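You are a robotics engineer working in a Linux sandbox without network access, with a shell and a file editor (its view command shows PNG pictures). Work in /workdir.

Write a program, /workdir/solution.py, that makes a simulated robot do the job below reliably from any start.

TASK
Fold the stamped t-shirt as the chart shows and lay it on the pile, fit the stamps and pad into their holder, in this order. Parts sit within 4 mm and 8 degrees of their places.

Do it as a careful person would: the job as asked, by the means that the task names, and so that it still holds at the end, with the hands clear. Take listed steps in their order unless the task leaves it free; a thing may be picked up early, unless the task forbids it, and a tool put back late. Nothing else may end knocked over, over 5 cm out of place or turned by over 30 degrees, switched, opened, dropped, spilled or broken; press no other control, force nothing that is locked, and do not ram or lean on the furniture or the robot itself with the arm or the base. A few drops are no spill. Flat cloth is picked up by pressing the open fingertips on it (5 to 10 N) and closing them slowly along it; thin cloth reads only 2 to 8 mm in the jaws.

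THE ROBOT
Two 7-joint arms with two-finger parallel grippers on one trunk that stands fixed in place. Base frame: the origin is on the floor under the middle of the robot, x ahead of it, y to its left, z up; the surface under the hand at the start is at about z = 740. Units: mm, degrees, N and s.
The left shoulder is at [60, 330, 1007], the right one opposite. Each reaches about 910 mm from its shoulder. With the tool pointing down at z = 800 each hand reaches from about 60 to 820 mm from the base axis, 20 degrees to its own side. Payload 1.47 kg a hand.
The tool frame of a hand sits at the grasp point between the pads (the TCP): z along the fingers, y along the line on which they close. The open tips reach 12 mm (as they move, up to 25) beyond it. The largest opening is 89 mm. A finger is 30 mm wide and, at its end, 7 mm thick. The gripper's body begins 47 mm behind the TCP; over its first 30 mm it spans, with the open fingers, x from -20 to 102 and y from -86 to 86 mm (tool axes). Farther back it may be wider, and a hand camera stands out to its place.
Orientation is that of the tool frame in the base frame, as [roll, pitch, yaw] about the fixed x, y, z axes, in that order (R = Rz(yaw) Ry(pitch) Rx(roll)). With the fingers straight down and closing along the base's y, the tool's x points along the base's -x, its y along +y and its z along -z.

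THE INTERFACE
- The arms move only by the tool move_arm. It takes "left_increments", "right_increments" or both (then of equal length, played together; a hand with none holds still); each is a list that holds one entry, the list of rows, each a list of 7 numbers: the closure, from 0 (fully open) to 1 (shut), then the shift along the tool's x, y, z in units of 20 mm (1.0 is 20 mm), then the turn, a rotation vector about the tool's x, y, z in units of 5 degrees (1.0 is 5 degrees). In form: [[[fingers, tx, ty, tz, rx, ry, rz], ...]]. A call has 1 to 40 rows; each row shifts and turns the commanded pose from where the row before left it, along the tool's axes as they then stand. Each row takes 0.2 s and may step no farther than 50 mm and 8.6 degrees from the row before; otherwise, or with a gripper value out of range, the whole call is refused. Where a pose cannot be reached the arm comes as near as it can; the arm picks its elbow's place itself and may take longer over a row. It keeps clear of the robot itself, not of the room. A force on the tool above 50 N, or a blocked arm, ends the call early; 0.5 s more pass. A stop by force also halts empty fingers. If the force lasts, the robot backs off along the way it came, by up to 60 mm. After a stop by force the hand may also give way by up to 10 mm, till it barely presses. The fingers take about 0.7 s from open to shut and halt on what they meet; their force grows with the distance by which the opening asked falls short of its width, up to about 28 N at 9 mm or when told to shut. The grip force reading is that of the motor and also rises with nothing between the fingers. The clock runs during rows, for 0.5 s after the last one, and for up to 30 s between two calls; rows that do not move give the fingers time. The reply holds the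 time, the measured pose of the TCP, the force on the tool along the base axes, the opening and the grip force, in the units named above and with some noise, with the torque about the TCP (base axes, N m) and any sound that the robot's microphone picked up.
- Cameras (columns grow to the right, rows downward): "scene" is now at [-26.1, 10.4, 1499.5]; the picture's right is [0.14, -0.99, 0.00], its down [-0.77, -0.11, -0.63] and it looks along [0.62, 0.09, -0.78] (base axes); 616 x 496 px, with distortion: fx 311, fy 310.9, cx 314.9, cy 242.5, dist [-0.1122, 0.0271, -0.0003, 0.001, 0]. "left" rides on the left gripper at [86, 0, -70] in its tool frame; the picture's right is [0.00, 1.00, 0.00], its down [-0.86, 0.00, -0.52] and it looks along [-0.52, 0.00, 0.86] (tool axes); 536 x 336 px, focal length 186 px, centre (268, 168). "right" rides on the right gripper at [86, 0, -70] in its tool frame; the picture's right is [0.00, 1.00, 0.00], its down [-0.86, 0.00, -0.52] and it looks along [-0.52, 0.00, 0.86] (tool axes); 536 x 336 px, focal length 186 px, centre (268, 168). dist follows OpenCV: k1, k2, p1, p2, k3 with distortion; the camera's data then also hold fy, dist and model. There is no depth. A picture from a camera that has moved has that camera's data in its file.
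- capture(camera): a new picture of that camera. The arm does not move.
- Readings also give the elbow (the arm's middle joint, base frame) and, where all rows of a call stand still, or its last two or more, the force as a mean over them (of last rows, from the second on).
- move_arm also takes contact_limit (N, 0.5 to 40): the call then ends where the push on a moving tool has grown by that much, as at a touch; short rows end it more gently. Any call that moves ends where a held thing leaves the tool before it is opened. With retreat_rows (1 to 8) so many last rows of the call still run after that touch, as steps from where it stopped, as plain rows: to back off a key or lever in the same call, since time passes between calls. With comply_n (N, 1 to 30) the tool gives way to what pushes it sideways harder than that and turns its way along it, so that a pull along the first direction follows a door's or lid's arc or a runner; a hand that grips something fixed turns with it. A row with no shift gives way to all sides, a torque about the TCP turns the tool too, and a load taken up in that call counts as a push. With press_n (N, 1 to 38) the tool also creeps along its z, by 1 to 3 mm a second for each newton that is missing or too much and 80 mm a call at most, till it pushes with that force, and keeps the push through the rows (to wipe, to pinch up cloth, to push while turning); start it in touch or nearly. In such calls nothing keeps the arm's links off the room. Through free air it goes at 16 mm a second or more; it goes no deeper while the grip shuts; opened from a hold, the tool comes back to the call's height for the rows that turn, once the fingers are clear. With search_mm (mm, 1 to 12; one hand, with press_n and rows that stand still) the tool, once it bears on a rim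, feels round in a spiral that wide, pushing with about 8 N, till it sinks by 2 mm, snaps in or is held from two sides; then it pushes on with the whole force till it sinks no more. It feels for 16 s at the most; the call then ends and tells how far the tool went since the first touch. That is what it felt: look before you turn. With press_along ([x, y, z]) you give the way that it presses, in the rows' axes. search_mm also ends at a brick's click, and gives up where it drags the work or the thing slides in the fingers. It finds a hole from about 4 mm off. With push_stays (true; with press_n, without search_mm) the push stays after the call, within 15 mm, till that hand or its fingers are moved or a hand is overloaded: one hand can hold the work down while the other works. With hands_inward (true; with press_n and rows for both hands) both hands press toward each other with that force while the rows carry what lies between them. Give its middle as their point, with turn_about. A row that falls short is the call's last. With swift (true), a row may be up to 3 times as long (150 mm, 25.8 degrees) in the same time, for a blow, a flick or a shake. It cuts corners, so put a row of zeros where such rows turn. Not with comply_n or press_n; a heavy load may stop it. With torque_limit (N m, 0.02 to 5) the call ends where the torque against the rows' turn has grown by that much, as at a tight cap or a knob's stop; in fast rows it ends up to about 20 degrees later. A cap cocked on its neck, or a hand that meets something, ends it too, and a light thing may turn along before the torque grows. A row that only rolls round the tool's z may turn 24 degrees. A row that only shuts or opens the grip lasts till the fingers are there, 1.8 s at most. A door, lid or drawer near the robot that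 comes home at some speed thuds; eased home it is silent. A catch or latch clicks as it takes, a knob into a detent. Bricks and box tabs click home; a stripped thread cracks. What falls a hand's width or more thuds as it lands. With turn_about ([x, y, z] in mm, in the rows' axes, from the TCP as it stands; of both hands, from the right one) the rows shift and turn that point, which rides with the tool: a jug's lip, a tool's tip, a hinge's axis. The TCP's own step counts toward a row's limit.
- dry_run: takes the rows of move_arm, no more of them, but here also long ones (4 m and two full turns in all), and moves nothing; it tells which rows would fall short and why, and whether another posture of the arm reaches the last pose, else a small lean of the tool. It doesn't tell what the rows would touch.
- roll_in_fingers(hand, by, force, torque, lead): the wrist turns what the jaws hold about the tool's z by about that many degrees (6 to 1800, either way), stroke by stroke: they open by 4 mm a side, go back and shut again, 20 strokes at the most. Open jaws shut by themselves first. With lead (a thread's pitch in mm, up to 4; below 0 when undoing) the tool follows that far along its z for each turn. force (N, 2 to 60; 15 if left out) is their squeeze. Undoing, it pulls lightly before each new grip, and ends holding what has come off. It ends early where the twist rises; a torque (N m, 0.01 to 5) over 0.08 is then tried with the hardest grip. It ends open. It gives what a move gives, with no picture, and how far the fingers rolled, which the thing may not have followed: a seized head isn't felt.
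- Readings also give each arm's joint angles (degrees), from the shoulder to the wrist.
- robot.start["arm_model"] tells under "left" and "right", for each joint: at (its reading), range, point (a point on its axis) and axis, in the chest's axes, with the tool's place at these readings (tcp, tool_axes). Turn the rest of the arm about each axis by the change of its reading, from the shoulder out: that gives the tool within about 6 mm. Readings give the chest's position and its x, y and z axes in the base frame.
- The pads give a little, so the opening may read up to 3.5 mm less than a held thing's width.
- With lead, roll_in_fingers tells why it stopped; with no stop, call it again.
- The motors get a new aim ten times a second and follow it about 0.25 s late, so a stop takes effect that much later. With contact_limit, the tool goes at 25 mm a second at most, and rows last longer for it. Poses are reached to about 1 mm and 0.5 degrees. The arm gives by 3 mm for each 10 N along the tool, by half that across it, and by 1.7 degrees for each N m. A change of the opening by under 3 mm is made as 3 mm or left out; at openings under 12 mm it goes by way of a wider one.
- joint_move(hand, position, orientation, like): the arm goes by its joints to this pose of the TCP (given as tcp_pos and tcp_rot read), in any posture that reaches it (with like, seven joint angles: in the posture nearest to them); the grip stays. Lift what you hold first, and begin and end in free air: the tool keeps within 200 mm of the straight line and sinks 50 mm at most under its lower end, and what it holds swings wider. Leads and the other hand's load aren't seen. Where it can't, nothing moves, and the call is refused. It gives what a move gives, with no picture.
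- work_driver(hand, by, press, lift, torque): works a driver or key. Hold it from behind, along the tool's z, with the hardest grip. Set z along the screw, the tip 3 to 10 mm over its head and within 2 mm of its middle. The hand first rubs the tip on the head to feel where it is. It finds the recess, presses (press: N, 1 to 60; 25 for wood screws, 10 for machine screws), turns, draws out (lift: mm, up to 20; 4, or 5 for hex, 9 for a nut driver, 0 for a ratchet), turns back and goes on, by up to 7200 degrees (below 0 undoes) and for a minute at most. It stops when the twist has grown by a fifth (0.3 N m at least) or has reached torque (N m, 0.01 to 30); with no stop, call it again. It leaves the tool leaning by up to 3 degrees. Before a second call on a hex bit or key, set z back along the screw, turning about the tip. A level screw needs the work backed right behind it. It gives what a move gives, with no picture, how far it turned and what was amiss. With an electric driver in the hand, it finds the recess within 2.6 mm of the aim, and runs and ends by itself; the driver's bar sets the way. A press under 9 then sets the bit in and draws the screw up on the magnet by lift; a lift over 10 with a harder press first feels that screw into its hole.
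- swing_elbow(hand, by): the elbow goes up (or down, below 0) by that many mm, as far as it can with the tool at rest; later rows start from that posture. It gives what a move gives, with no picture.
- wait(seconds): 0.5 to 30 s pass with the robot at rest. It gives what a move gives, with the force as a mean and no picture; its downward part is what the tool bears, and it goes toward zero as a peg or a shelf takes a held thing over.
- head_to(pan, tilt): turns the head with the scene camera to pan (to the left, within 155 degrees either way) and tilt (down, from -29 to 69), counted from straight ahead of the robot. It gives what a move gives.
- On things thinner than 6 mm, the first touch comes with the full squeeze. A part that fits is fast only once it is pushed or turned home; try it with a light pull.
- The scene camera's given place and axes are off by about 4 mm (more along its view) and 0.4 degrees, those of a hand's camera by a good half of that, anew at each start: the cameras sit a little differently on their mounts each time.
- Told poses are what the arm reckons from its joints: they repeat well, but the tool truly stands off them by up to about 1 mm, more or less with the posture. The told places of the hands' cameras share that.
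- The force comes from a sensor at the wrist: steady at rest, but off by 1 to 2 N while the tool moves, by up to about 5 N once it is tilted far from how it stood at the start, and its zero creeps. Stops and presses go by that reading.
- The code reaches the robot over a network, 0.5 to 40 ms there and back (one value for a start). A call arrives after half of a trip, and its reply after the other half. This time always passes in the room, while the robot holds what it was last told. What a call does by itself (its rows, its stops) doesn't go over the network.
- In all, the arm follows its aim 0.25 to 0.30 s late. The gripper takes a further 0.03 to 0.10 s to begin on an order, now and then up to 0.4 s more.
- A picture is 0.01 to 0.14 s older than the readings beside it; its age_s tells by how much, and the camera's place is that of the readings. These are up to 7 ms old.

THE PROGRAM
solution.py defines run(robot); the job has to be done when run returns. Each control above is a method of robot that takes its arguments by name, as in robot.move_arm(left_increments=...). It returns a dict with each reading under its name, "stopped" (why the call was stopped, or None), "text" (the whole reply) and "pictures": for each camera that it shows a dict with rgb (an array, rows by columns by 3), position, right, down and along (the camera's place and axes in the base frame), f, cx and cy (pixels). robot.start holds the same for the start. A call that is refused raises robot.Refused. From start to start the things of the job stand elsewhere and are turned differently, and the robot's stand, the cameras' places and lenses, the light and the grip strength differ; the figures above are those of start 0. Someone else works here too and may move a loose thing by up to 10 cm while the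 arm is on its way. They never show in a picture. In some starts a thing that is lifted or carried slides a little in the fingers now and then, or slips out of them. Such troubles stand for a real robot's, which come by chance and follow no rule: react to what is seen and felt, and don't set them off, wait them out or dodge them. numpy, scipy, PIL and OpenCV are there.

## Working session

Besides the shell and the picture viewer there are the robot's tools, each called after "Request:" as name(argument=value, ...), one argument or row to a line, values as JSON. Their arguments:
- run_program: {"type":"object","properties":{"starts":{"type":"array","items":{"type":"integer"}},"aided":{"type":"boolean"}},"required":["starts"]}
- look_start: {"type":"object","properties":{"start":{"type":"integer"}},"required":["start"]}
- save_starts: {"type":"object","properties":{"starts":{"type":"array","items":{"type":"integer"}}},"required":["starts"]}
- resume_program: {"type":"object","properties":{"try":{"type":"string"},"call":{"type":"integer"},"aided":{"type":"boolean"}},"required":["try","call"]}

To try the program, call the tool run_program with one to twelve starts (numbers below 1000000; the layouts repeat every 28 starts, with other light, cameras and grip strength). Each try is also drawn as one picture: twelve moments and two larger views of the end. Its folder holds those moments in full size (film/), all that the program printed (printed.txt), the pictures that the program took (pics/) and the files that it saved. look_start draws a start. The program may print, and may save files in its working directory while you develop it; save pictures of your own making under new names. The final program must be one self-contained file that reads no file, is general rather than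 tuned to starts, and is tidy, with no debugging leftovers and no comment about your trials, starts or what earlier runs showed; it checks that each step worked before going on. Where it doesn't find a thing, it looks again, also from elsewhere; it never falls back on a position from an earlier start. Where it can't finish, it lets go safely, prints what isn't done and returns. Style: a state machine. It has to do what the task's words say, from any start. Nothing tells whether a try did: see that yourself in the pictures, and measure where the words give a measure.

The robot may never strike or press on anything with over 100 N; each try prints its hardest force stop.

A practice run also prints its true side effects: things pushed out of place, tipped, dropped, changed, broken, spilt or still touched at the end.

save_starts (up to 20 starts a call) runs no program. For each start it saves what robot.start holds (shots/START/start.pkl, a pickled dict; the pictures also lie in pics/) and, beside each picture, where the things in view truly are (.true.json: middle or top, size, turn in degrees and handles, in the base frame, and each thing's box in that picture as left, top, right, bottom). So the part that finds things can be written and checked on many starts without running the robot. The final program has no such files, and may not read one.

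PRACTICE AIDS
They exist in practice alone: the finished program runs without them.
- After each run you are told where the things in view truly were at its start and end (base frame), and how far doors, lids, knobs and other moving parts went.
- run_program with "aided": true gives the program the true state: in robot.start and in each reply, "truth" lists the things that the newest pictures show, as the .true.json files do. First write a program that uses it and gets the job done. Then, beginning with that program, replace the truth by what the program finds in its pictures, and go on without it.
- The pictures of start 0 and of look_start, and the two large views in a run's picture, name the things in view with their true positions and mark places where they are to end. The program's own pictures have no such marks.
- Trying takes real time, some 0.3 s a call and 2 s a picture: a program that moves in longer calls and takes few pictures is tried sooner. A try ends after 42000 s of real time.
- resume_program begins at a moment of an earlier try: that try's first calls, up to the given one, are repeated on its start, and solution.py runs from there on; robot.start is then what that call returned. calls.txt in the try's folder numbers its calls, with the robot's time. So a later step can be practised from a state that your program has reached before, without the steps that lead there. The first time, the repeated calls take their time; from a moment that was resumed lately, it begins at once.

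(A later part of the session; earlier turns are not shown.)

```bash
cd /workdir && cat src/c_vision.py src/d_table.py
```

```text
# ---------------------------------------------------------------- pictures

FINGER_ROW = 190
MOUNT_ERROR = {'scene': (2.5, 2.5, 5.0, 0.3, 0.3, 0.3), **dict.fromkeys(HANDS, (1.5, 1.5, 2.5, 0.17, 0.17, 0.17))}


class Grid:
    """A raster in a frame: rows run along u, columns along v."""

    def __init__(self, low, high, cell, frame=Frame(np.zeros(2))):
        self.low, self.cell, self.frame = np.asarray(low, float), cell, frame
        self.us, self.vs = (np.arange(start, end, cell) for start, end in zip(low, high))
        self.shape = (len(self.us), len(self.vs))
        self.xy = frame.at(np.stack(np.meshgrid(self.us, self.vs, indexing='ij'), axis=-1))

    @classmethod
    def around(cls, centre, half, cell):
        return cls(centre - half, centre + half, cell)

    def index(self, xy):
        return (self.frame.local(xy) - self.low) / self.cell

    def read(self, image, xy):
        return ndimage.map_coordinates(image, np.moveaxis(self.index(xy), -1, 0), order=1, output=float)

    def fill(self, outline, margin=0.0):
        mask = np.zeros(self.shape, np.uint8)
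        cv2.fillPoly(mask, [np.int32(np.round(self.index(outline)[:, ::-1]))], 1)
        return self.grown(mask > 0, margin)

    def depth(self, mask):
        """How far each cell lies inside the mask."""
        return np.minimum(cv2.distanceTransform(np.uint8(mask), cv2.DIST_L2, 5), 1e4) * self.cell

    def grown(self, mask, radius):
        return self.depth(~mask) <= radius

    def closed(self, mask, radius):
        return self.depth(self.grown(mask, radius)) > radius

    def opened(self, mask, radius):
        return self.grown(self.depth(mask) > radius, radius)

    def area(self, image):
        return float(image.sum()) * self.cell ** 2

    def blur(self, image, width):
        return cv2.GaussianBlur(np.float32(image), (0, 0), width / self.cell)


def largest(mask):
    labels, count = ndimage.label(mask)
    return labels == 1 + np.argmax(np.bincount(labels.ravel())[1:]) if count else mask


def chroma(rgb):
    logs = np.log(rgb + 4)
    return np.stack([logs[..., 0] - logs[..., 1], logs[..., 2] - logs[..., 1]], axis=-1)


class View:
    """A picture with its camera. The mount is the camera's shift and turn, in its own axes."""

    def __init__(self, camera, picture, mount, table_colour=None):
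        self.camera, self.picture, self.table_colour = camera, picture, table_colour
        axes = np.array([picture['right'], picture['down'], picture['along']], float)
        self.position = np.array(picture['position'], float) + mount[:3] @ axes
        self.axes = Rotation.from_rotvec(mount[3:], degrees=True).as_matrix().T @ axes
        self.focal = np.array([picture['f'], picture.get('fy', picture['f'])])
        self.centre = np.array([picture['cx'], picture['cy']])
        self.dist = np.array(picture.get('dist', np.zeros(5)), float)

    def distort(self, rays):
        x, y = rays[..., 0], rays[..., 1]
        k1, k2, p1, p2, k3 = self.dist
        r2 = np.minimum(x * x + y * y, 2.5)
        scale = 1 + r2 * (k1 + r2 * (k2 + r2 * k3))
        return np.stack([x * scale + 2 * p1 * x * y + p2 * (r2 + 2 * x * x),
                         y * scale + 2 * p2 * x * y + p1 * (r2 + 2 * y * y)], axis=-1)

    def project(self, points):
        local = (points - self.position) @ self.axes.T
        return self.distort(local[..., :2] / np.maximum(local[..., 2:], 1.0)) * self.focal + self.centre

    def cast(self, pixels, z):
        """Where the rays of these pixels meet the height z."""
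        rays = seen = (pixels - self.centre) / self.focal
        for _ in range(12):
            rays = rays + seen - self.distort(rays)
        ways = raised(rays, 1.0) @ self.axes
        return self.position[:2] + ways[..., :2] * (z - self.position[2]) / ways[..., 2:]

    def carry_to(self, xy, z, other_z):
        """Where points at height z seem to lie if they are taken to be at another height."""
        nadir, eye = self.position[:2], self.position[2]
        return nadir + (xy - nadir) * (eye - other_z) / (eye - z)

    def silhouette(self, item, z, height=None):
        """The outline that an item covers in a top view at height z."""
        heights = (item.foot, item.foot + (height or item.shape.height))
        points = np.vstack([self.carry_to(item.outline, level, z) for level in heights])
        return cv2.convexHull(np.float32(points))[:, 0]

    def rectify(self, grid, z):
        """The picture laid onto the height z, and which cells of it were seen."""
        rgb = np.float32(self.picture['rgb'])
        pixels = np.float32(self.project(raised(grid.xy, z)))
        last_row = FINGER_ROW if self.camera in HANDS else rgb.shape[0] - 2
        seen = (pixels > 1).all(axis=-1) & (pixels < [rgb.shape[1] - 2, last_row]).all(axis=-1)
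        return cv2.remap(rgb, pixels, None, cv2.INTER_CUBIC, borderMode=cv2.BORDER_REPLICATE).clip(0), seen

    def pixel_size(self, point):
        return length(point - self.position) / self.focal[0]


class TopView:
    """A view laid onto one height, with its cells sorted by their colour against the table's green."""

    def __init__(self, view, grid, z):
        self.view, self.grid, self.z = view, grid, z
        rgb, self.seen = view.rectify(grid, z)
        rgb = grid.blur(rgb, 0.6 * view.pixel_size(raised(grid.xy.mean(axis=(0, 1)), z)))
        self.red, self.blue = np.moveaxis(chroma(rgb) - view.table_colour[:2], -1, 0)
        self.light = rgb[..., 1] / view.table_colour[2]
        lit = self.seen & (self.light > 0.22)
        self.green = lit & (self.red < 0.13) & (self.blue > -0.13)
        yellow = lit & (self.blue < -0.15) & (self.blue < -0.72 * self.red)
        yellow &= grid.grown(grid.depth(yellow) > 5, 12)
        self.cloth = yellow | ndimage.binary_fill_holes(grid.closed(yellow, 18)) & lit & ~self.green
        self.wood = lit & (self.red > 0.33) & ~self.cloth
        self.grey = lit & (self.red > 0.15) & (self.red < 0.33) & (np.abs(self.blue - 0.04) < 0.13)

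    def print_map(self):
        """How strongly each cell of the cloth is printed, from 0 to 1."""
        inner = self.grid.depth(self.cloth) > 9
        if not inner.any():
            return np.zeros(self.grid.shape)
        bluer = self.grid.blur(self.blue, 3) - np.percentile(self.blue[inner], 65) - 0.045
        redder = np.where(bluer > -0.09, self.grid.blur(self.red, 3) - np.median(self.red[inner]) - 0.05, 0)
        return np.clip(np.maximum(bluer, redder) / 0.06, 0, 1) * inner


def table_colour(view):
    """The chroma and the brightness of the table, as this camera shows them."""
    rgb, seen = view.rectify(Grid((380, -800), (800, 400), 6.0), TABLE)
    rgb = rgb[seen & (rgb[..., 1] > 40)]
    tones = chroma(rgb)
    greenest = np.median(tones[tones[:, 0] <= np.percentile(tones[:, 0], 30)], axis=0)
    table = np.linalg.norm(tones - greenest, axis=1) < 0.12
    return np.append(np.median(tones[table], axis=0), np.median(rgb[table, 1]))


class Eyes:
    """The three cameras. They are set true against each other on things that several of them have seen."""

    def __init__(self, arms):
        self.arms = arms
        self.mounts = {camera: np.zeros(6) for camera in MOUNT_ERROR}
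        self.colours = {camera: table_colour(View(camera, picture, self.mounts[camera]))
                        for camera, picture in arms.robot.start['pictures'].items()}
        self.sightings, self.trued = [], set()

    def look(self, camera):
        picture = self.arms.robot.capture(camera=camera)['pictures'][camera]
        return View(camera, picture, self.mounts[camera], self.colours[camera])

    def renewed(self, view):
        return View(view.camera, view.picture, self.mounts[view.camera], view.table_colour)

    def look_toward(self, xy):
        """A picture from the head, turned to a place on the table."""
        pan, tilt = bearing(xy + [120, 0]), 56.0
        if length(np.subtract(self.arms.readings['head pan, tilt'], [pan, tilt])) > 4:
            self.arms.call('head_to', pan=pan, tilt=tilt)
        return self.look('scene')

    def calibrate(self, sightings, trust):
        """Takes up sightings (view, item) of one thing at rest, and gives that thing where it best fits them."""
        item = sightings[-1][1]
        self.sightings.append((item.top[2], trust, [(view, view.project(seen.top)) for view, seen in sightings]))
        spread = np.concatenate(list(MOUNT_ERROR.values()))

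        def places(errors):
            mounts = dict(zip(MOUNT_ERROR, (errors * spread).reshape(3, 6)))
            return mounts, [np.array([View(view.camera, view.picture, mounts[view.camera]).cast(pixel, z)
                                      for view, pixel in views]) for z, _, views in self.sightings]

        def misfit(errors):
            return np.concatenate([errors] + [((seen - seen.mean(axis=0)) * weight).ravel()
                                              for seen, (_, weight, _) in zip(places(errors)[1], self.sightings)])

        self.mounts, found = places(optimize.least_squares(misfit, np.zeros(18), method='lm', max_nfev=40).x)
        return replace(item, frame=Frame(found[-1].mean(axis=0), item.frame.angle))


# ---------------------------------------------------------------- finding rigid things

def search(scores, frame, span, turn, step, radius):
    """The frame nearby that scores best, found from coarse to fine. The scores are for a frame and many shifts."""
    for _ in range(4):
        steps = np.arange(-math.ceil(span / step), math.ceil(span / step) + 1) * step
        shifts = np.array(list(itertools.product(steps, steps)))
        turns = np.linspace(-turn, turn, 1 + 2 * math.ceil(turn / math.degrees(step / radius)))
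        table = np.array([scores(frame.shifted((0, 0), angle), shifts) for angle in turns])
        row, column = np.unravel_index(table.argmax(), table.shape)
        frame = Frame(frame.origin + shifts[column], frame.angle + turns[row])
        span, turn, step = step, min(turn, math.degrees(step / radius)), step / 2.9
    return frame, table.max()


def edges_of(view, item, filled, spacing):
    """The edges that a camera sees of an item, as points in its frame at the height of its top, with normals and weights.

    The wells of the holder show their rims, or else the parts that fill them.
    """
    frame, z = item.frame, item.top[2]
    prisms = [(item.shape.outline, 1, z, item.foot)]
    for part in PARTS if item.shape is HOLDER else ():
        floor = z - WELL_DEPTH
        prisms.append((part.outline + part.well, 1, floor + part.height, z) if part in filled else
                      (part.outline + part.well, -1, z, floor))
    shadows = {part: view.silhouette(Item(part, frame.shifted(part.well), z), z, part.height - WELL_DEPTH)
               for part in filled}
    edges = []
    for owner, (outline, side, top, foot) in zip((None, *PARTS), prisms):
        points, normals = edge_samples(outline, spacing)
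        rims = frame.at(points + (side < 0) * WELL_PLAY * normals)
        walls = side * ((frame.local(view.position[:2]) - points) * normals).sum(axis=1) > 0
        edges += [(*frame.local(point), *normal, weight)
                  for among, height, weight in ((slice(None), top, 1.0), (walls, foot, 0.4))
                  for point, normal in zip(view.carry_to(rims[among], height, z), normals[among])
                  if all(part is owner or gap_to(shadow, [point]) > 2 for part, shadow in shadows.items())]
    edges = np.array(edges)
    return edges[:, :2], edges[:, 2:4], edges[:, 4]


def fit(view, guess, span, turn, filled=(), least_seen=0.6):
    """Lays an item's edges onto those of the picture, near a guess. Gives the item and a score up to 1."""
    top = guess.top
    pixel = view.pixel_size(top)
    radius = np.linalg.norm(guess.shape.outline, axis=1).max()
    grid = Grid.around(top[:2], radius + span + 40, max(pixel / 2, radius / 150))
    rgb, seen = view.rectify(grid, top[2])
    red, green, blue = np.moveaxis(grid.blur(rgb, 0.5 * pixel) / view.table_colour[2], -1, 0)
    tones = np.array([(red + green + blue) / 4, 2 * (red - green), 2 * (blue - green)])
    du, dv = np.gradient(tones * pixel / grid.blur(green + 0.3, 8 * pixel), grid.cell, axis=(1, 2))
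    seen = grid.depth(seen) > 2 * pixel
    maps = [(a * b).sum(axis=0) * seen for a, b in ((du, du), (du, dv), (dv, dv))]

    def scores(frame, shifts):
        points, normals, weights = edges_of(view, replace(guess, frame=frame), filled, max(radius / 14, 3.0))
        places, (nu, nv) = frame.at(points), Frame(np.zeros(2), frame.angle).at(normals).T
        uu, uv, vv = (grid.read(image, places + shifts[:, None]) for image in maps)
        edge = np.sqrt(np.maximum(nu * nu * uu + 2 * nu * nv * uv + nv * nv * vv, 0))
        return (edge / (edge + 0.2)) @ weights / max(grid.read(seen, places) @ weights, least_seen * weights.sum())

    frame, score = search(scores, guess.frame, span, turn, max(1.6 * pixel, span / 7), radius)
    return replace(guess, frame=frame), score


def best_rectangle(grid, inside, size):
    """The frame of the rectangle that holds most of a map and has least of it round its rim."""
    reach = length(size) / 2 + 20
    stencil = Grid.around(np.zeros(2), math.ceil(reach / grid.cell) * grid.cell, grid.cell)
    best = (-np.inf, None)
    for angle in range(-90, 90, 6):
        beyond = (np.abs(Frame(np.zeros(2), angle).local(stencil.xy)) - np.divide(size, 2)).max(axis=-1)
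        kernel = np.float32((beyond < 0) - 0.7 * ((beyond >= 0) & (beyond < 20))) / (beyond < 0).sum()
        match = cv2.filter2D(np.float32(inside), -1, kernel, borderType=cv2.BORDER_CONSTANT)
        if match.max() > best[0]:
            best = (match.max(), Frame(grid.xy[np.unravel_index(match.argmax(), match.shape)], angle))
    return best


def find_holder(view, grid, filled=()):
    top = TopView(view, grid, TABLE + HOLDER.height)
    wood = ndimage.binary_fill_holes(top.wood & (top.light < 1.3)) & ~top.green
    share, frame = best_rectangle(grid, wood, (184, 128))
    if share < 0.35:
        return None
    item, score = max((fit(view, Item(HOLDER, frame.shifted((0, 0), turn)), 18, 9, filled) for turn in (0, 180)),
                      key=lambda result: result[1])
    return item if score > 0.25 else None


def find_pile(view, grid, height=PILE.height):
    """The pile, told by the print on its top and the plain cloth toward the collar."""
    top = TopView(view, grid, TABLE + height)
    printed = top.print_map()
    _, frame = best_rectangle(grid, top.cloth + 4 * printed, (PILE_LENGTH, PILE_WIDTH))
    marks, plain = grid.blur(printed, 7), grid.blur(top.cloth * (1 - printed), 7)

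    def scores(frame, shifts):
        return (grid.read(marks, frame.at(PRINT_MARKS) + shifts[:, None]).mean(axis=1)
                * grid.read(plain, frame.at(PLAIN_MARKS) + shifts[:, None]).mean(axis=1))

    frame, score = search(scores, frame, 48, 180, 12, 90)
    return Item(PILE, frame) if score > 0.25 else None


def spots_of(grid, mask, radius):
    """The middles of the blobs in a mask that are at least this thick."""
    depth, spots = grid.blur(grid.depth(mask), 4), []
    while depth.max() > radius and len(spots) < 12:
        spots.append(grid.xy[np.unravel_index(depth.argmax(), depth.shape)])
        depth[np.linalg.norm(grid.xy - spots[-1], axis=-1) < 36] = 0
    return spots


def labels_near(view, xy, foot, radius):
    """The middles of the blue labels that stamps and pad bear, the nearest first."""
    grid = Grid.around(xy, radius + 15, 1.0)
    top = TopView(view, grid, foot + 26)
    ink = top.seen & (top.light > 0.25) & (top.blue - 0.45 * np.abs(top.red - 0.4) > 0.07) & ~top.cloth
    labels = ndimage.binary_fill_holes(grid.grown(ink, 6))
    return sorted((spot for spot in spots_of(grid, labels, 6) if length(spot - xy) < radius),
                  key=lambda spot: length(spot - xy))


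def is_part(item, score):
    """Whether a fit is good enough; the pad's dark edges show less clearly than those of the stamps."""
    return score > (0.34 if item.shape is PAD else 0.39)


def identify(view, xy, shapes, foot):
    """How each shape would stand with its label at this place, with its score; the best comes first."""
    return sorted((fit(view, Item(shape, Frame(xy), foot), 6, shape.period / 2) for shape in shapes),
                  key=lambda result: -result[1])


# ---------------------------------------------------------------- the table

ROOM = Grid((100, -1400), (1150, 900), 4.0)
TABLE_WIDTH = 1400.0


@dataclass
class Table:
    """The green table, the chart on it and the bare part of the table beside it."""
    front: float
    left: float
    right: float
    chart: Frame
    chart_width: float
    spare: np.ndarray

    @property
    def outline(self):
        return np.array([[self.front, self.left], [self.front, self.right],
                         [self.front + 680, self.right], [self.front + 680, self.left]])

    def room_for_shirt(self, y):
        """How far ahead the chart lets the collar of a shirt come, spread in a lane about this y."""
        foot = self.chart.at([(0, v) for v in np.linspace(-1, 1, 60) * self.chart_width / 2])
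        aside = np.abs(foot[:, 1] - y)
        return (foot[:, 0] + 0.4 * np.maximum(aside - 55, 0))[aside < 260].min(initial=self.front + 560)

    def chart_gap(self, points):
        """The least distance of these points from the chart, which leans back."""
        ahead, aside = self.chart.local(points[:, :2]).T
        height = points[:, 2] - TABLE
        return np.max([CHART_SLOPE * height - ahead, np.abs(aside) - self.chart_width / 2,
                       height - CHART_HEIGHT], axis=0).min()

    def allows(self, hand, pose):
        body = pose.at(BODY)
        return (in_reach(hand, pose) and 8 < twist(hand, pose) < 352
                and self.chart_gap(body) > 5 and body[:, 1].min() > self.left - TABLE_WIDTH + 25)

    def bare(self, grid):
        """The cells of a grid that lie on the table, before the chart or beside it."""
        ahead, aside = np.moveaxis(self.chart.local(grid.xy), -1, 0)
        return grid.fill(self.outline, 40) & ((ahead < 70) | (np.abs(aside) > self.chart_width / 2 + 60))


def find_table(view):
    top = TopView(view, ROOM, TABLE)
    green = largest(ROOM.opened(top.green & (top.light > 0.45) | top.cloth & (ROOM.xy[..., 0] < 750), 10))
    xs, ys = ROOM.xy[..., 0], ROOM.xy[..., 1]
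    columns = green.sum(axis=0) * ROOM.cell > 150
    if columns.sum() * ROOM.cell < 600:
        return None
    front = np.percentile(np.where(green, xs, np.inf).min(axis=0)[columns], 35)
    rows = (ROOM.us > front + 30) & (ROOM.us < front + 400)
    left = np.percentile(np.where(green, ys, -1e4).max(axis=1)[rows], 70)
    right = np.percentile(np.where(green, ys, 1e4).min(axis=1)[rows], 10)

    behind = (xs > front + 330) & (xs < front + 640) & (ys < left - 60) & (ys > right + 60)
    paper = behind & top.seen & (top.light > 1.2) & ~(top.green | top.cloth | top.wood)
    paper = largest(ROOM.opened(ROOM.closed(paper, 20), 12))
    if not paper.any():
        return None
    hull = cv2.approxPolyDP(cv2.convexHull(np.float32(ROOM.xy[paper])), 7, True)[:, 0].astype(float)
    start, end = max(zip(hull, np.roll(hull, -1, axis=0)),
                     key=lambda edge: (edge[0] - edge[1])[1] - 2 * abs((edge[0] - edge[1])[0]))
    chart = Frame((start + end) / 2, bearing(start - end) - 90)

    beside = top.seen & (ys > left + 40) & (ys < left + 460) & (xs > front - 20) & (xs < front + 500)
    even = np.abs(ROOM.blur(top.light, 4) / ROOM.blur(top.light, 14) - 1) < 0.07
    spare = beside & even & (top.red > 0.13) & (top.red < 0.4) & (top.light > 0.6)
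    return Table(front, left, right, chart, length(end - start) + 60, ROOM.opened(spare, 20))
```

```bash
cd /workdir && cat src/e_cloth.py src/f_scene.py
```

```text
# ---------------------------------------------------------------- seeing the shirt

@dataclass(frozen=True)
class Tip:
    """A corner of the cloth's outline. Its bulk is 0.5 on a straight edge and less the more it juts out."""
    point: np.ndarray
    way: np.ndarray
    bulk: float

    def inset(self, by):
        return self.point - by * self.way


class Cloth:
    """The shirt as the head sees it, taken to lie at one height."""

    def __init__(self, view, grid, z, allowed):
        top = TopView(view, grid, z)
        self.grid = grid
        self.mask = largest(top.cloth & allowed)
        if grid.area(self.mask) < 8000:
            raise Trouble('the shirt is not in sight')
        self.mask = grid.depth(self.mask) > max(0.8 * view.pixel_size(raised(self.middle, z)), grid.cell)
        self.soft = grid.blur(self.mask, 4)
        self.printed = grid.area(top.print_map() * self.mask)

    @property
    def points(self):
        return self.grid.xy[self.mask]

    @property
    def middle(self):
        return self.points.mean(axis=0)

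    @property
    def outline(self):
        contour = max(cv2.findContours(np.uint8(self.mask), cv2.RETR_EXTERNAL, cv2.CHAIN_APPROX_NONE)[0], key=len)
        return self.grid.xy[contour[:, 0, 1], contour[:, 0, 0]]

    def covers(self, xy):
        return self.grid.read(self.soft, xy)

    def tips(self):
        outline, points, tips = self.outline, self.points, []
        bulks = self.grid.read(self.grid.blur(self.mask, 20), outline)
        while bulks.min() < 0.42:
            point = outline[bulks.argmin()]
            body = points[np.linalg.norm(points - point, axis=1) < 50].mean(axis=0)
            tips.append(Tip(point, unit(point - body), bulks.min()))
            bulks[np.linalg.norm(outline - point, axis=1) < 45] = 1
        return tips

    def match(self, points, normals, guess, span, turn):
        """Lays edges onto the outline. Gives their frame and the share of them that was found."""
        for blur in (14, 4):
            soft = self.grid.blur(self.mask, blur)

            def scores(frame, shifts):
                inner, outer = (self.grid.read(soft, frame.at(points + side * normals) + shifts[:, None])
                                for side in (-2.5 * blur, 2.5 * blur))
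                return (inner - outer).mean(axis=1)

            guess, score = search(scores, guess, span, turn, max(blur, span / 6), 150)
            span, turn = 12, 4
        return guess, score

    def hem(self, guess=None):
        """The shirt's frame, with its origin in the middle of the hem, if the hem and both sides lie open."""
        corners = rectangle(220, HEM_WIDTH) + [110, 0]
        points, normals = edge_samples(corners, 20)
        points, normals = points[normals[:, 0] < 0.5], normals[normals[:, 0] < 0.5]
        guesses = [guess] if guess else [
            Frame((one.point + other.point) / 2, bearing(one.point - other.point) - 90)
            for one, other in itertools.permutations(self.tips(), 2) if 260 < length(one.point - other.point) < 340]
        guesses = [frame for frame in guesses if self.covers(frame.at([(60, 0), (160, 0)])).min() > 0.5]
        frame, score = max((self.match(points, normals, frame, 24, 9) for frame in guesses),
                           key=lambda result: result[1], default=(None, 0))
        return frame if score > 0.72 else None

    def edges(self, frame, places):
        """Where the cloth ends to the left and to the right of a frame's axis, at these places along it."""
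        along, across = frame.local(self.points).T
        rows = [across[np.abs(along - place) < 6] for place in places]
        if min(len(row) for row in rows) == 0:
            raise Trouble('the shirt does not lie as it was laid')
        return np.array([(row.max(), row.min()) for row in rows]).T

    def ends(self, frame, half):
        """Where the cloth begins and ends along a frame's axis, within this distance of it."""
        far, near = self.edges(frame.shifted((0, 0), -90), np.linspace(-half, half, 7))
        return np.median(near), np.median(far)

    def centred(self, frame, places):
        """The frame, laid onto the cloth's middle line as it runs at these places along it."""
        slope, offset = np.polyfit(places, self.edges(frame, places).mean(axis=0), 1)
        return frame.shifted((0, offset), math.degrees(math.atan(slope)))

    def packet(self, guess):
        """The frame of a folded shirt near a guess, and its length and width."""
        places = np.linspace(-85, 75, 9)
        frame = self.centred(self.match(*edge_samples(PILE.outline, 12), guess, 45, 12)[0], places)
        (left, right), (near, far) = self.edges(frame, places), self.ends(frame, 65)
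        return frame.shifted(((near + far) / 2, 0)), np.array([far - near, np.median(left - right)])

    def corner(self, frame, way, depth, among=True):
        """The point, in a frame, that lies farthest along a way while it is this deep inside the cloth."""
        local = frame.local(self.grid.xy[(self.grid.depth(self.mask) >= depth) & among])
        return local[(local @ way).argmax()] if len(local) else None

    def outside(self, outline, margin):
        """The area of cloth that sticks out beyond an outline."""
        return self.grid.area(self.mask & ~self.grid.fill(outline, margin))

    def missing(self, outline):
        """The area within an outline that the cloth leaves bare."""
        return self.grid.area(self.grid.fill(outline) & ~self.mask)


# ---------------------------------------------------------------- where everything is

ZONE_HALF = 275.0


class Scene:
    """Finds the things of the job and keeps track of them."""

    def __init__(self, arms, eyes):
        self.arms, self.eyes = arms, eyes
        self.table = self.lane = self.heap = self.holder = self.pile = self.cover = None
        self.parts, self.fitted, self.homes = {}, set(), {}
        self.clues = {}

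    # -- looking

    def overview(self, y):
        self.arms.rest(*HANDS)
        return self.eyes.look_toward(np.array([500.0, y]))

    def close_view(self, target, distance, roll=None, hand=None):
        """A picture from the nearer hand, with its wrist rolled about as given or as it is."""
        hand = hand or min(HANDS, key=lambda hand: length(target - SHOULDER[hand]))
        roll = roll or np.clip(twist(hand, self.arms.pose(hand)), 90, 270)
        for farther, turn in itertools.product((0, 60, 160), (0, -30, 30, -60, 60, -90, 90)):
            pose = looking(hand, target, distance + farther, azimuth(hand, target) + roll + turn)
            if self.table.allows(hand, pose):
                self.arms.rest(OTHER[hand])
                self.arms.travel({hand: pose})
                return self.eyes.look(hand)
        raise Trouble('a place could not be looked at')

    def table_grid(self, cell):
        front, left = self.table.front, self.table.left
        return Grid((front - 80, left - TABLE_WIDTH), (front + 640, left + 460), cell)

    # -- the first survey

    def survey(self):
        for y in (-80, -300, 100):
            view = self.overview(y)
            self.table = find_table(view)
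            if self.table:
                self.arms.clearance = self.table.chart_gap
                self.arms.resting[RIGHT][1] = max(self.table.left - TABLE_WIDTH + 165, -730)
                view = self.overview(y)
                self.table = find_table(view) or self.table
                self.holder = find_holder(view, self.table_grid(4.0))
            if self.holder:
                break
        else:
            raise Trouble('the table with the chart and the holder was not found')
        self.survey_pile(view)
        self.holder = self.true_camera(self.holder, view)
        self.lane = self.best_lane()
        self.heap = self.shirt(self.eyes.renewed(view), TABLE + 10).outline[::4]
        self.find_parts(self.eyes.renewed(view))

    def best_lane(self):
        """The y along which the shirt is spread: clear of the pile, and farther left where that gives it more room."""
        table = self.table
        least = max(-60 if 280 < table.front < 375 else 0, self.pile.outline[:, 1].max() + ZONE_HALF + 10)
        return min(np.minimum(least + np.arange(0, 70, 10), table.left - 235),
                   key=lambda lane: lane + 4 * max(table.front + SHIRT_LENGTH - table.room_for_shirt(lane), 0))

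    def survey_pile(self, overview):
        from_head = rough = find_pile(overview, self.table_grid(4.0))
        for y in (self.table.left - 1080, self.table.left - 880):
            spot = np.array([self.table.front + 230, y])
            rough = rough or find_pile(self.close_view(raised(spot, TABLE), 430, 180), Grid.around(spot, 330, 3.0))
        if not rough:
            raise Trouble('the pile was not found')
        sightings = [(overview, from_head)] if from_head else []
        for roll in (90, 270):
            view = self.close_view(rough.top, 330, roll, RIGHT)
            rough = find_pile(view, Grid.around(rough.frame.origin, 200, 2.0))
            if not rough:
                raise Trouble('the pile was lost from sight')
            sightings.append((view, rough))
        agreeing = [(view, seen) for view, seen in sightings if length(seen.top - rough.top) < 30]
        self.pile = self.eyes.calibrate(agreeing, 0.5)

    def true_camera(self, item, overview=None, hand=None):
        """Looks at a thing from two opposite sides, which shows how the hand's camera sits on its mount."""
        sightings = [(overview, item)] if overview else []
        for roll in (270, 90):
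            view = self.close_view(item.top, 245 if item.shape is HOLDER else 175, roll, hand)
            item, score = fit(view, item, 22, 4)
            if score < 0.3:
                raise Trouble(f'the {item.shape.name} was lost from sight')
            sightings.append((view, item))
        self.eyes.trued.add(view.camera)
        return self.eyes.calibrate(sightings, 1.5)

    # -- finding what is missing

    def lose(self, shape, xy):
        """Notes that the holder or a part is not where it should be, and where to look for it first."""
        self.clues[shape] = xy
        self.parts.pop(shape, None)
        self.fitted.discard(shape)

    def find_lost(self):
        if HOLDER in self.clues:
            self.find_holder()
        if len(self.parts) < len(PARTS):
            self.find_parts()

    def find_holder(self):
        clue = self.clues[HOLDER]
        rough = (find_holder(self.close_view(raised(clue, TABLE), 380), Grid.around(clue, 250, 3.0), self.fitted)
                 or find_holder(self.overview(clue[1]), self.table_grid(4.0), self.fitted))
        if not rough:
            raise Trouble('the holder was not found')
        self.clues[HOLDER] = rough.frame.origin
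        self.sight_holder(rough)
        del self.clues[HOLDER]

    def small_things(self, overview):
        """Where something small stands on the table, on the holder's side of the pile."""
        grid = self.table_grid(3.0)
        top = TopView(overview, grid, TABLE + 14)
        ahead, aside = np.moveaxis(self.table.chart.local(grid.xy), -1, 0)
        inside = (grid.depth(grid.fill(self.table.outline)) > 12) & (grid.xy[..., 1] > self.home(self.pile).top[1] + 150)
        inside &= (ahead < -20) | (np.abs(aside) > self.table.chart_width / 2 + 30)
        things = inside & top.seen & ~top.green & ~grid.grown(top.cloth & ~top.wood, 6)
        things &= ~grid.fill(overview.silhouette(self.holder, top.z), 10)
        things &= ~grid.grown(grid.depth(things) > 42, 55)
        return sorted(spots_of(grid, things, 8), key=lambda spot: length(spot - self.holder.frame.origin))

    def labels_about(self, xy):
        return labels_near(self.close_view(raised(xy, TABLE + 26), 280), xy, TABLE, 200)

    def likely_spots(self, overview):
        """Places to look for parts: near where they were lost, where the head sees something, then everywhere."""
        for shape in [shape for shape in PARTS if shape in self.clues]:
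            yield from self.labels_about(self.clues.pop(shape))
        yield from self.small_things(overview or self.overview(self.holder.top[1]))
        yield from self.labels_about(self.holder.frame.origin)
        for y, ahead in itertools.product((150, 420, 690, -150), (90, 260, 420)):
            with contextlib.suppress(Trouble):
                yield from self.labels_about(np.array([self.table.front + ahead, self.table.left - y]))

    def find_parts(self, overview=None):
        for spot in self.likely_spots(overview):
            if self.unknown(spot):
                view = self.close_view(raised(spot, TABLE + 26), 170)
                for label in labels_near(view, spot, TABLE, 45)[:1]:
                    item = self.unknown(label) and self.name_part(view, label)
                    from_head, score = fit(overview, item, 8, 0) if item and overview else (None, 0)
                    if score > 0.3:
                        self.eyes.calibrate([(overview, from_head), (view, item)], 0.6)
            if len(self.parts) == len(PARTS):
                break

    def unknown(self, xy):
        return all(length(xy - item.frame.origin) > 22 for item in self.parts.values())

    def name_part(self, view, label):
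        """Tells which part bears a label and notes it; None if it is no part."""
        on_holder, foot = view.carry_to(label, TABLE + 26, self.holder.top[2] + 22), TABLE
        if gap_to(self.holder.outline, [on_holder]) < 0:
            label, foot = on_holder, self.holder.top[2] - 4
        fits = identify(view, label, [shape for shape in PARTS if shape not in self.fitted], foot)
        item, score = max(fits, key=lambda result: result[1] + 0.02 * (result[0].shape not in self.parts))
        return self.update(item) if is_part(item, score) else None

    # -- keeping track

    def sight_holder(self, guess):
        view = self.close_view(guess.top, 245)
        holder, score = fit(view, guess, 18, 6, self.fitted)
        if score < 0.3:
            self.lose(HOLDER, guess.frame.origin)
            raise Trouble('the holder is not where it was')
        self.update(holder)
        return view

    def check_wells(self):
        """Finds the holder anew and checks that the fitted parts are still in their wells."""
        view = self.sight_holder(self.holder)
        labels = labels_near(view, self.holder.frame.origin, self.holder.top[2] - WELL_DEPTH, 110)
        for shape in list(self.fitted):
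            place = self.well(shape).frame.origin
            if all(length(label - place) > 9 for label in labels):
                self.lose(shape, place)
                raise Trouble(f'the {shape.name} is not in its well')

    def sight_pile(self):
        """Finds the pile near its last place, by its print or by that of the shirt that lies on it."""
        view = self.close_view(self.pile.top, 340, hand=RIGHT)
        grid = Grid.around(self.pile.frame.origin, 240, 2.0)
        seen = find_pile(view, grid, STACK_HEIGHT if self.cover else PILE.height)
        if seen:
            self.pile = replace(seen, frame=seen.frame.shifted(*self.cover)) if self.cover else seen
        elif self.cover:
            raise Trouble('the pile is not where it was')
        else:
            self.survey_pile(self.overview(self.pile.top[1]))
        return self.pile

    def home(self, item):
        """Where the holder or the pile stood before the robot moved it."""
        return self.homes.get(item.shape, item)

    def well(self, shape):
        """A part as it sits in its well."""
        return Item(shape, self.holder.frame.shifted(shape.well), self.holder.top[2] - WELL_DEPTH)

    def update(self, item):
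        if item.shape is HOLDER:
            self.holder = item
            self.parts.update({shape: self.well(shape) for shape in self.fitted})
        else:
            self.parts = {shape: other for shape, other in self.parts.items()
                          if shape in self.fitted or length(other.frame.origin - item.frame.origin) > 22}
            self.parts[item.shape] = item
        return item

    def obstacles(self, item):
        """The outlines of the rigid things that the fingers must miss when they hold this one."""
        others = [other.outline for other in self.parts.values() if other.shape is not item.shape]
        return others + ([self.holder.outline] if item.shape is not HOLDER and item.foot == TABLE else [])

    def relief(self, item):
        """How high the things stand that a carried thing has to pass over, on the room's grid."""
        known = ROOM.fill(self.table.outline, 70) | self.table.spare
        things = [(other.outline, other.top[2] - TABLE) for other in (self.holder, *self.parts.values())
                  if other.shape is not item.shape]
        things += [(outline, 75) for outline in (self.pile.outline, self.heap) if outline is not None]
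        return np.max([45 * ~known] + [height * ROOM.fill(outline, 10) for outline, height in things], axis=0)

    def in_zone(self, xy):
        return (xy[..., 1] < self.lane + ZONE_HALF) & (xy[..., 0] < self.table.front + 500)

    def shirt(self, view, z, grid=None):
        """The shirt on the table, apart from the pile."""
        grid = grid or self.table_grid(2.5)
        pile = grid.fill(view.silhouette(self.pile, z), 16)
        return Cloth(view, grid, z, self.table.bare(grid) & ~pile)
```

```bash
cd /workdir && cat src/g_carry.py src/g_pile.py
```

```text
# ---------------------------------------------------------------- carrying rigid things

GRIP_HEIGHT = 11.0
CARRY_HEIGHT = 9.0
NUDGES = [radius * heading(angle) for radius, first in ((1.6, 0), (2.6, 45), (3.6, 0)) for angle in range(first, 360, 90)]
FINGER_FOOT = np.array([(x, y) for x in (-15, 0, 15) for y in (0, 11)])


@dataclass(frozen=True)
class Hold:
    """How a hand holds a thing: the closing line in the thing's frame, and the lean about that line."""
    hand: str
    closing: float
    width: float
    middle: tuple
    lean: float

    def pose(self, item, opening=None):
        yaw = item.frame.angle + self.closing - 90
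        height = item.foot + GRIP_HEIGHT + 15 * abs(math.sin(math.radians(self.lean)))
        tips = Pose(raised(item.frame.at(self.middle), height), yaw, self.lean * heading(yaw), opening)
        return replace(tips, point=tips.at((0, 0, tips_short(self.width))))

    def fingers(self, item):
        frame = item.frame.shifted(self.middle, self.closing - 90)
        return frame.at(np.vstack([(FINGER_FOOT + [0, self.width / 2]) * [1, side] for side in (1, -1)]))


class Carrier:
    """Picks up stamps, pad and holder and sets them down."""

    def __init__(self, arms, eyes, scene):
        self.arms, self.eyes, self.scene = arms, eyes, scene

    def cost(self, hold, item):
        pose = hold.pose(item)
        if not self.scene.table.allows(hold.hand, pose):
            return math.inf
        fingers = hold.fingers(item)
        gap = min((gap_to(outline, fingers) for outline in self.scene.obstacles(item)), default=20)
        if gap < 0.5:
            return math.inf
        gap = gap if self.scene.heap is None else min(gap, gap_to(self.scene.heap, fingers))
        cramped = max(240 - length(pose.point[:2] - SHOULDER[hold.hand][:2]), 0)
        return 2 * max(12 - gap, 0) + 0.4 * abs(hold.lean) + 0.1 * cramped

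    def plan(self, item, goal, period):
        """The best hold for bringing a thing to a goal that may be turned by steps of a period, or None."""
        goals = [replace(goal, frame=goal.frame.shifted((0, 0), turn)) for turn in range(0, 360, period)]
        best = (math.inf, None)
        for lean, hand, (closing, width, middle), flip in itertools.product(
                (0, -8, 8, -16, 16, -24), HANDS, item.shape.grips, (0, 180)):
            hold = Hold(hand, closing + flip, width, middle, lean)
            cost = self.cost(hold, item) if 0.8 * abs(lean) < best[0] else math.inf
            for turned in goals if cost < best[0] else ():
                roll = abs(twist(hand, hold.pose(item)) - twist(hand, hold.pose(turned)))
                total = cost + self.cost(hold, turned) + 0.01 * roll
                if total < best[0]:
                    best = (total, (hold, turned))
        return best[1]

    def free_places(self, item, barred):
        """Free places for a thing, on the green table before the one beside it, and the nearest first."""
        scene = self.scene
        green = ROOM.depth(ROOM.fill(scene.table.outline)) > 8
        free = (green & scene.table.bare(ROOM) | scene.table.spare) & ~barred
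        taken = scene.obstacles(replace(item, foot=TABLE)) + [scene.pile.outline]
        taken += [] if scene.heap is None else [scene.heap]
        for outline in taken + ([] if item.shape is HOLDER else [scene.home(scene.holder).outline]):
            free &= ~ROOM.fill(outline, 28)
        depth, spots = ROOM.depth(free), ROOM.xy[::4, ::4].reshape(-1, 2)
        places = []
        for angle in (0, 90) if item.shape is HOLDER else (item.frame.angle,):
            rim = Frame(np.zeros(2), angle).at(np.vstack([edge_samples(item.shape.outline, 20)[0], item.shape.outline]))
            places += [Item(item.shape, Frame(spot, angle))
                       for spot in spots[ROOM.read(depth, spots[:, None] + rim).min(axis=1) > 4]]
        return sorted(places, key=lambda place: length(place.top - item.top) + 400 * (place.top[1] > scene.table.left))

    def set_aside(self, item, barred):
        """Carries a thing to a free place from which one hand can bring it to where it belongs."""
        home = self.scene.home(self.scene.holder).frame.shifted(item.shape.well or (0, 0)).origin

        def linked(one, other):
            return any(max(length(xy - SHOULDER[hand][:2]) for xy in (one, other)) < 770 for hand in HANDS)

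        places = [place for place in self.free_places(item, barred) if linked(place.frame.origin, item.frame.origin)]
        handy = [place for place in places if linked(place.frame.origin, home)]
        for place in (handy or places)[::3][:30]:
            plan = self.plan(item, place, 180 if item.shape is HOLDER else 90)
            if plan:
                return self.carry(item, *plan)
        raise Trouble(f'there is no free place for the {item.shape.name}')

    def bring(self, item, goal):
        """Carries a thing to its goal, or else to a place from which it can be brought there."""
        plan = self.plan(item, goal, item.shape.period)
        if plan:
            self.carry(item, *plan)
        else:
            self.set_aside(item, np.linalg.norm(ROOM.xy - item.frame.origin, axis=-1) < 120)

    @staticmethod
    def hover(hold, item, opening=None, height=60):
        """The pose from which the hand's camera sees a thing or a well."""
        pose = hold.pose(item, opening)
        return replace(pose, point=pose.at((-40, 0, -150) if item.shape is HOLDER else (-45, 0, -height)))

    def sight(self, hand, item):
        """Finds a thing in the hand's picture, about where it was."""
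        view, scene = self.eyes.look(hand), self.scene
        if item.shape is HOLDER:
            seen, score = fit(view, item, 14, 5)
            if score > 0.3:
                return scene.update(seen)
        for label in labels_near(view, item.frame.origin, item.foot, 20)[:1] if item.shape is not HOLDER else ():
            seen, score = identify(view, label, [shape for shape in PARTS if shape not in scene.fitted], item.foot)[0]
            if is_part(seen, score) and scene.update(seen).shape is item.shape:
                turn = wrap(seen.frame.angle - item.frame.angle, item.shape.period) * (item.shape is not ROUND)
                return scene.update(replace(seen, frame=Frame(seen.frame.origin, item.frame.angle + turn)))
        scene.lose(item.shape, item.frame.origin)
        raise Trouble(f'the {item.shape.name} is not where it was')

    def approach(self, hold, item, opening):
        arms, hand = self.arms, hold.hand
        arms.rest(OTHER[hand])
        if hand not in self.eyes.trued and item.foot == TABLE:
            with contextlib.suppress(Trouble):
                self.scene.true_camera(item, hand=hand)
        arms.travel({hand: self.hover(hold, item, opening)})
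        seen = self.sight(hand, item)
        if not seen.frame.near(item.frame, 15, 15):
            raise Trouble(f'the {item.shape.name} has been moved')
        return seen

    def check_grip(self, hold, item):
        if not -4.5 < self.arms.opening(hold.hand) - hold.width < 2.5:
            raise Trouble(f'the {item.shape.name} is not squarely in the fingers')

    def carry(self, item, hold, goal):
        arms, scene, hand = self.arms, self.scene, hold.hand
        opening = min(hold.width + (13 if item.shape is HOLDER else 18), FULL_OPENING)
        item = self.approach(hold, item, opening)
        if item.shape is HOLDER:
            scene.homes.setdefault(HOLDER, item)
        try:
            pose = hold.pose(item, opening)
            arms.move({hand: [pose.lifted(45), pose.lifted(22), pose.lifted(22)]})
            arms.move({hand: [pose]}, contact_limit=8)
            arms.grip(hand, 0)
            self.check_grip(hold, item)
            above = self.hover(hold, goal, height=42) if goal.foot > TABLE else hold.pose(goal).lifted(CARRY_HEIGHT)
            arms.move({hand: self.skim(hold, item, above)}, step=36)
            self.check_grip(hold, item)
            down = self.insert(hold, goal) if goal.foot > TABLE else self.lower(hand, hold.pose(goal), CARRY_HEIGHT) < 2.5
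            arms.grip(hand, min(hold.width + 8, FULL_OPENING))
            arms.lift_off(hand, 35)
        except Trouble:
            scene.lose(item.shape, arms.pose(hand).point[:2])
            raise
        if goal.foot > TABLE and down:
            scene.fitted.add(item.shape)
            scene.update(scene.well(item.shape))
        else:
            arms.move({hand: [self.hover(hold, goal, FULL_OPENING)]})
            self.sight(hand, goal if goal.foot == TABLE else replace(goal, foot=goal.foot + WELL_DEPTH / 2))

    def skim(self, hold, item, goal):
        """Poses that carry a thing to a goal just clear of the table and of what stands on it, so that it cannot fall far."""
        hand, relief, start = hold.hand, self.scene.relief(item), self.arms.pose(hold.hand)
        level = start.point[2] - item.foot + TABLE
        hull = cv2.convexHull(np.float32(np.vstack([item.outline, hold.fingers(item)])))[:, 0]
        hull = Frame(start.point[:2], start.yaw).local(hull)
        corners = self.arms.way_to(hand, goal.lifted(level - goal.point[2]), level)[:-1]
        poses = corners[:1]
        for last, following in zip(corners, corners[1:]):
            count = 1 + int(max(length(following.point - last.point) / 28, abs(following.yaw - last.yaw) / 7))
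            poses += [Arms.between(hand, last, following, (k + 1) / count, True) for k in range(count)]
        heights = [relief[ROOM.fill(Frame(pose.point[:2], pose.yaw).at(hull))].max() for pose in poses]
        return [Pose(raised(pose.point[:2], level + height + CARRY_HEIGHT), pose.yaw, hold.lean * heading(pose.yaw))
                for pose, height in zip(poses, ndimage.maximum_filter1d(heights, 3))] + [goal]

    def lower(self, hand, pose, start):
        """Lowers the held thing from a height until it stands. Tells by how much the hand stayed above the pose."""
        self.arms.move({hand: [pose.lifted(start)] * 2}, step=20)
        self.arms.follow({hand: [pose.lifted(-5)]}, step=4, contact_limit=3.5)
        if self.arms.opening(hand) < 15:
            raise Trouble('the held thing slipped out')
        return self.arms.pose(hand).point[2] - pose.point[2]

    def insert(self, hold, goal):
        """Lowers the held part into its well, feeling round for it if need be. Tells whether it surely went down."""
        scene, hand = self.scene, hold.hand
        holder, score = fit(self.eyes.look(hand), scene.holder, 4, 2, scene.fitted, 0.2)
        if score > 0.3:
            turn = goal.frame.angle - scene.holder.frame.angle
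            goal = replace(goal, frame=scene.update(holder).frame.shifted(goal.shape.well, turn))
        pose = hold.pose(goal)
        self.arms.move({hand: [pose.lifted(38)]}, step=25)
        first = self.lower(hand, pose, WELL_DEPTH + 16)
        if first < 2.5:
            return True
        for nudge in NUDGES:
            self.arms.move({hand: [self.arms.pose(hand).lifted(2.5)]})
            short = self.lower(hand, pose.moved(pose.axes[:, :2] @ nudge * [1, 1, 0]), first + 2.5)
            if short < max(first - 6, 2.5):
                return short < 2.5
        self.lower(hand, pose, first + 2.5)
        return False

    def feel_seat(self, item):
        """Touches a part that lies on the holder, to learn how high it stands. Tells whether it is in its well."""
        arms, well = self.arms, self.scene.well(item.shape)
        hand = min(HANDS, key=lambda hand: length(item.top - SHOULDER[hand]))
        arms.rest(OTHER[hand])
        arms.travel({hand: Pose(item.top + [0, 0, 18], azimuth(hand, item.top) + 180, opening=0)})
        touched = arms.touch_down(hand, 32, 3)
        foot = arms.pose(hand).point[2] - item.shape.height
        arms.move({hand: [arms.pose(hand).lifted(30), arms.pose(hand).lifted(40, opening=FULL_OPENING)]}, step=15)
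        if not touched:
            self.scene.lose(item.shape, item.frame.origin)
            raise Trouble(f'the {item.shape.name} is not where it was')
        self.scene.update(replace(item, foot=foot))
        return foot < well.foot + 2.5 and length(item.frame.origin - well.frame.origin) < 6


# ---------------------------------------------------------------- sliding the pile

CURVE = 0.09


@dataclass(frozen=True)
class Pusher:
    """Open fingers against a side of the pile, leaning clear of what lies on it.

    The side is the angle of its normal in the pile's frame. A flip of 180 has the camera over the pile.
    """
    hand: str
    side: float
    flip: float
    lean: float

    def pose(self, pile, gap=0.0):
        face, half = pile.shifted((0, 0), self.side), abs(PILE.outline[0] @ heading(self.side))
        spot = raised(face.at((half + 13.5 + gap, 0)), TABLE + 5 + 0.2 * self.lean)
        tips = Pose(spot, face.angle + 180 + self.flip, -self.lean * face.u, FULL_OPENING)
        return replace(tips, point=tips.at((0, 0, tips_short(FULL_OPENING))))


def course(pile, goal, side):
    """The frames through which a push from one side takes the pile toward a goal, curving by CURVE degrees a mm at most."""
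    face = goal.shifted((0, 0), side)
    distance, aside = face.local(pile.origin)
    first = wrap(pile.angle - goal.angle)
    turn = np.clip(-first, -CURVE * distance, CURVE * distance)
    spare = CURVE * distance - abs(turn)
    bulge = np.clip(6 * (bearing((distance, aside)) - first - turn / 2), -spare, spare)
    shares = np.linspace(0, 1, 2 + int(distance / 22))
    angles = first + shares * (turn + bulge * (1 - shares))
    drifts = np.append(0, np.cumsum(np.tan(np.radians(angles[1:] + angles[:-1]) / 2))) * distance * shares[1]
    return [Frame(face.at((distance * (1 - share), aside - drift)), goal.angle + angle)
            for share, drift, angle in zip(shares, drifts, angles)]


class Slider:
    """Draws the bare pile by its top, and pushes it by its sides once the shirt lies on it."""

    def __init__(self, arms, scene):
        self.arms, self.scene = arms, scene

    def drawing(self, goal):
        """The poses that draw the pile to a goal, turning it on the near part of the table and as far as the wrist can."""
        start, plans = self.scene.pile.frame, []
        shortest, way = wrap(goal.angle - start.angle), goal.origin - start.origin
        middle = start.origin + way * ([0.9, 0.25] if way[0] < 0 else [0.2, 0.4])
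        turned = goal.origin - unit(goal.origin - middle) * min(50, 0.3 * length(way))
        points = raised([start.origin, middle, turned, goal.origin], TABLE + PILE.height - tips_short(FULL_OPENING))
        for turn, share, roll in itertools.product(
                (shortest, shortest - math.copysign(360, shortest)), (1, 0.5, 0), range(15, 350, 15)):
            yaws = azimuth(RIGHT, start.origin) + roll + share * (turn + np.clip(turn, -6, 6)) * np.array([0, 0, 1, 1])
            if all(12 < yaw - azimuth(RIGHT, point) < 348 for point, yaw in zip(points, yaws)):
                poses = [squarely(RIGHT, Pose(point, yaw, opening=FULL_OPENING)) for point, yaw in zip(points, yaws)]
                if all(self.scene.table.allows(RIGHT, pose) and pose.lean @ heading(pose.yaw) < 20 for pose in poses):
                    cost = 3 * abs(wrap(shortest - share * turn)) + abs(share * turn) + 0.05 * abs(roll - 180)
                    plans.append((cost + sum(length(pose.lean) for pose in poses), poses))
        if not plans:
            raise Trouble('the pile is out of reach')
        return min(plans, key=lambda plan: plan[0])[1]

    def draw(self, goal):
        """Presses the open fingers on the pile and draws it toward a goal."""
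        arms, scene = self.arms, self.scene
        poses = self.drawing(goal)
        scene.homes.setdefault(PILE, scene.pile)
        arms.rest(LEFT)
        arms.travel({RIGHT: poses[0].lifted(14)})
        if not arms.touch_down(RIGHT, 26, 4):
            raise Trouble('the fingers missed the pile')
        sunk = arms.pose(RIGHT).point[2] - poses[0].point[2]
        arms.follow({RIGHT: [pose.lifted(sunk) for pose in [poses[0]] * 3 + poses + [poses[-1]]]},
                    step=18, turn=6, press_n=8)
        reached = arms.pose(RIGHT)
        scene.pile = Item(PILE, Frame(reached.point[:2], scene.pile.frame.angle + reached.yaw - poses[0].yaw))
        arms.lift_off(RIGHT, 60)

    def pusher(self, hand, side, frames):
        """The pusher that can follow one side of the pile through these frames, or None."""
        for lean, flip in itertools.product((12, 25), (0, 180)):
            pusher = Pusher(hand, side, flip, lean)
            poses = [pusher.pose(frames[0], 30), pusher.pose(frames[-1], 30), *map(pusher.pose, frames[2::3])]
            if (all(self.scene.table.allows(hand, pose) and not cramped(pose) for pose in poses)
                    and np.ptp([twist(hand, pose) for pose in poses]) < 200):
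                return pusher
        return None

    def stays_clear(self, frames):
        """Whether the pile stays well on the table, off the chart and off what was set aside."""
        table = self.scene.table
        gaps = [table.chart_gap(raised(frame.at(edge_samples(PILE.outline, 40)[0]), TABLE)) for frame in frames]
        return (min(gaps) >= min(gaps[0], 32) and frames[-1].origin[1] < self.scene.lane + 40
                and all(frame.origin[0] > table.front + 70 for frame in frames[1:]))

    @staticmethod
    def strokes(pile, home):
        """What might be done next: the side that each hand takes, and the frames that the pile goes through."""
        wanted = wrap(home.angle - pile.angle)
        for side in range(0, 360, 90):
            facing = (pile.angle + side) % 360
            for turn in {np.clip(facing + turn, 42, 162) - facing for turn in (wanted, wanted - 20, wanted + 20, -70, -45, 45, 70)}:
                if 42 < facing < 162 and abs(turn) > 12:
                    yield ({LEFT: side, RIGHT: side + 180},
                           [pile.shifted((0, 0), step) for step in np.linspace(0, turn, 2 + int(abs(turn) / 6))])
            if abs(wanted) < 30 and home.shifted((0, 0), side).local(pile.origin)[0] > 8:
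                frames = course(pile, home, side)
                for share in (1, 0.75, 0.5):
                    yield {RIGHT: side}, frames[:1 + math.ceil(share * (len(frames) - 1))]
            for distance in (50, 110, 180):
                yield {RIGHT: side}, course(pile, pile.shifted(-distance * heading(side)), side)

    def next_stroke(self, home):
        """The first stroke of the shortest series that brings the pile home, or None if none is worth making."""
        def misfit(frame):
            """How badly the pile is placed, and about how many strokes would mend that."""
            off, turn = length(frame.origin - home.origin), abs(wrap(frame.angle - home.angle))
            worth = (off + 2.5 * turn) / 14
            return (100 + turn, 2.5 + turn / 45) if turn > 28 else (worth, min(worth, 1 + worth / 25))

        order, seen = itertools.count(), set()
        queue, best = [(0, next(order), 0, None, {}, [self.scene.pile.frame])], (math.inf, None)
        while queue and len(seen) < 120 and queue[0][0] < best[0]:
            _, _, count, first, sides, frames = heapq.heappop(queue)
            pile = frames[-1]
            key = (*np.round(pile.origin / 12), round(pile.angle % 360 / 6))
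            if key in seen or sides and not self.stays_clear(frames):
                continue
            pushers = {hand: self.pusher(hand, side, frames) for hand, side in sides.items()}
            if all(pushers.values()):
                seen.add(key)
                first = first or pushers and (pushers, frames)
                best = min(best, (count + misfit(pile)[0], first), key=lambda result: result[0])
                for sides, frames in self.strokes(pile, home):
                    heapq.heappush(queue, (count + 1 + misfit(frames[-1])[1], next(order), count + 1, first, sides, frames))
        return best[1]

    def shove(self, pushers, frames):
        """Sets the fingers down beside the pile, takes it through these frames and lifts them off."""
        arms, first, last = self.arms, frames[0], frames[-1]
        arms.rest(*(hand for hand in HANDS if hand not in pushers))
        arms.travel({hand: pusher.pose(first, 30).lifted(70) for hand, pusher in pushers.items()}, TABLE + 150)
        arms.move({hand: [pusher.pose(first, 30)] for hand, pusher in pushers.items()}, step=25)
        self.scene.pile = Item(PILE, last)
        arms.move({hand: [pusher.pose(first, gap) for gap in (20, 10, 4)] + [pusher.pose(frame) for frame in frames]
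                   + [pusher.pose(last, gap) for gap in (0, 15, 30)] + [pusher.pose(last, 30).lifted(70)]
                   for hand, pusher in pushers.items()}, step=25)
```

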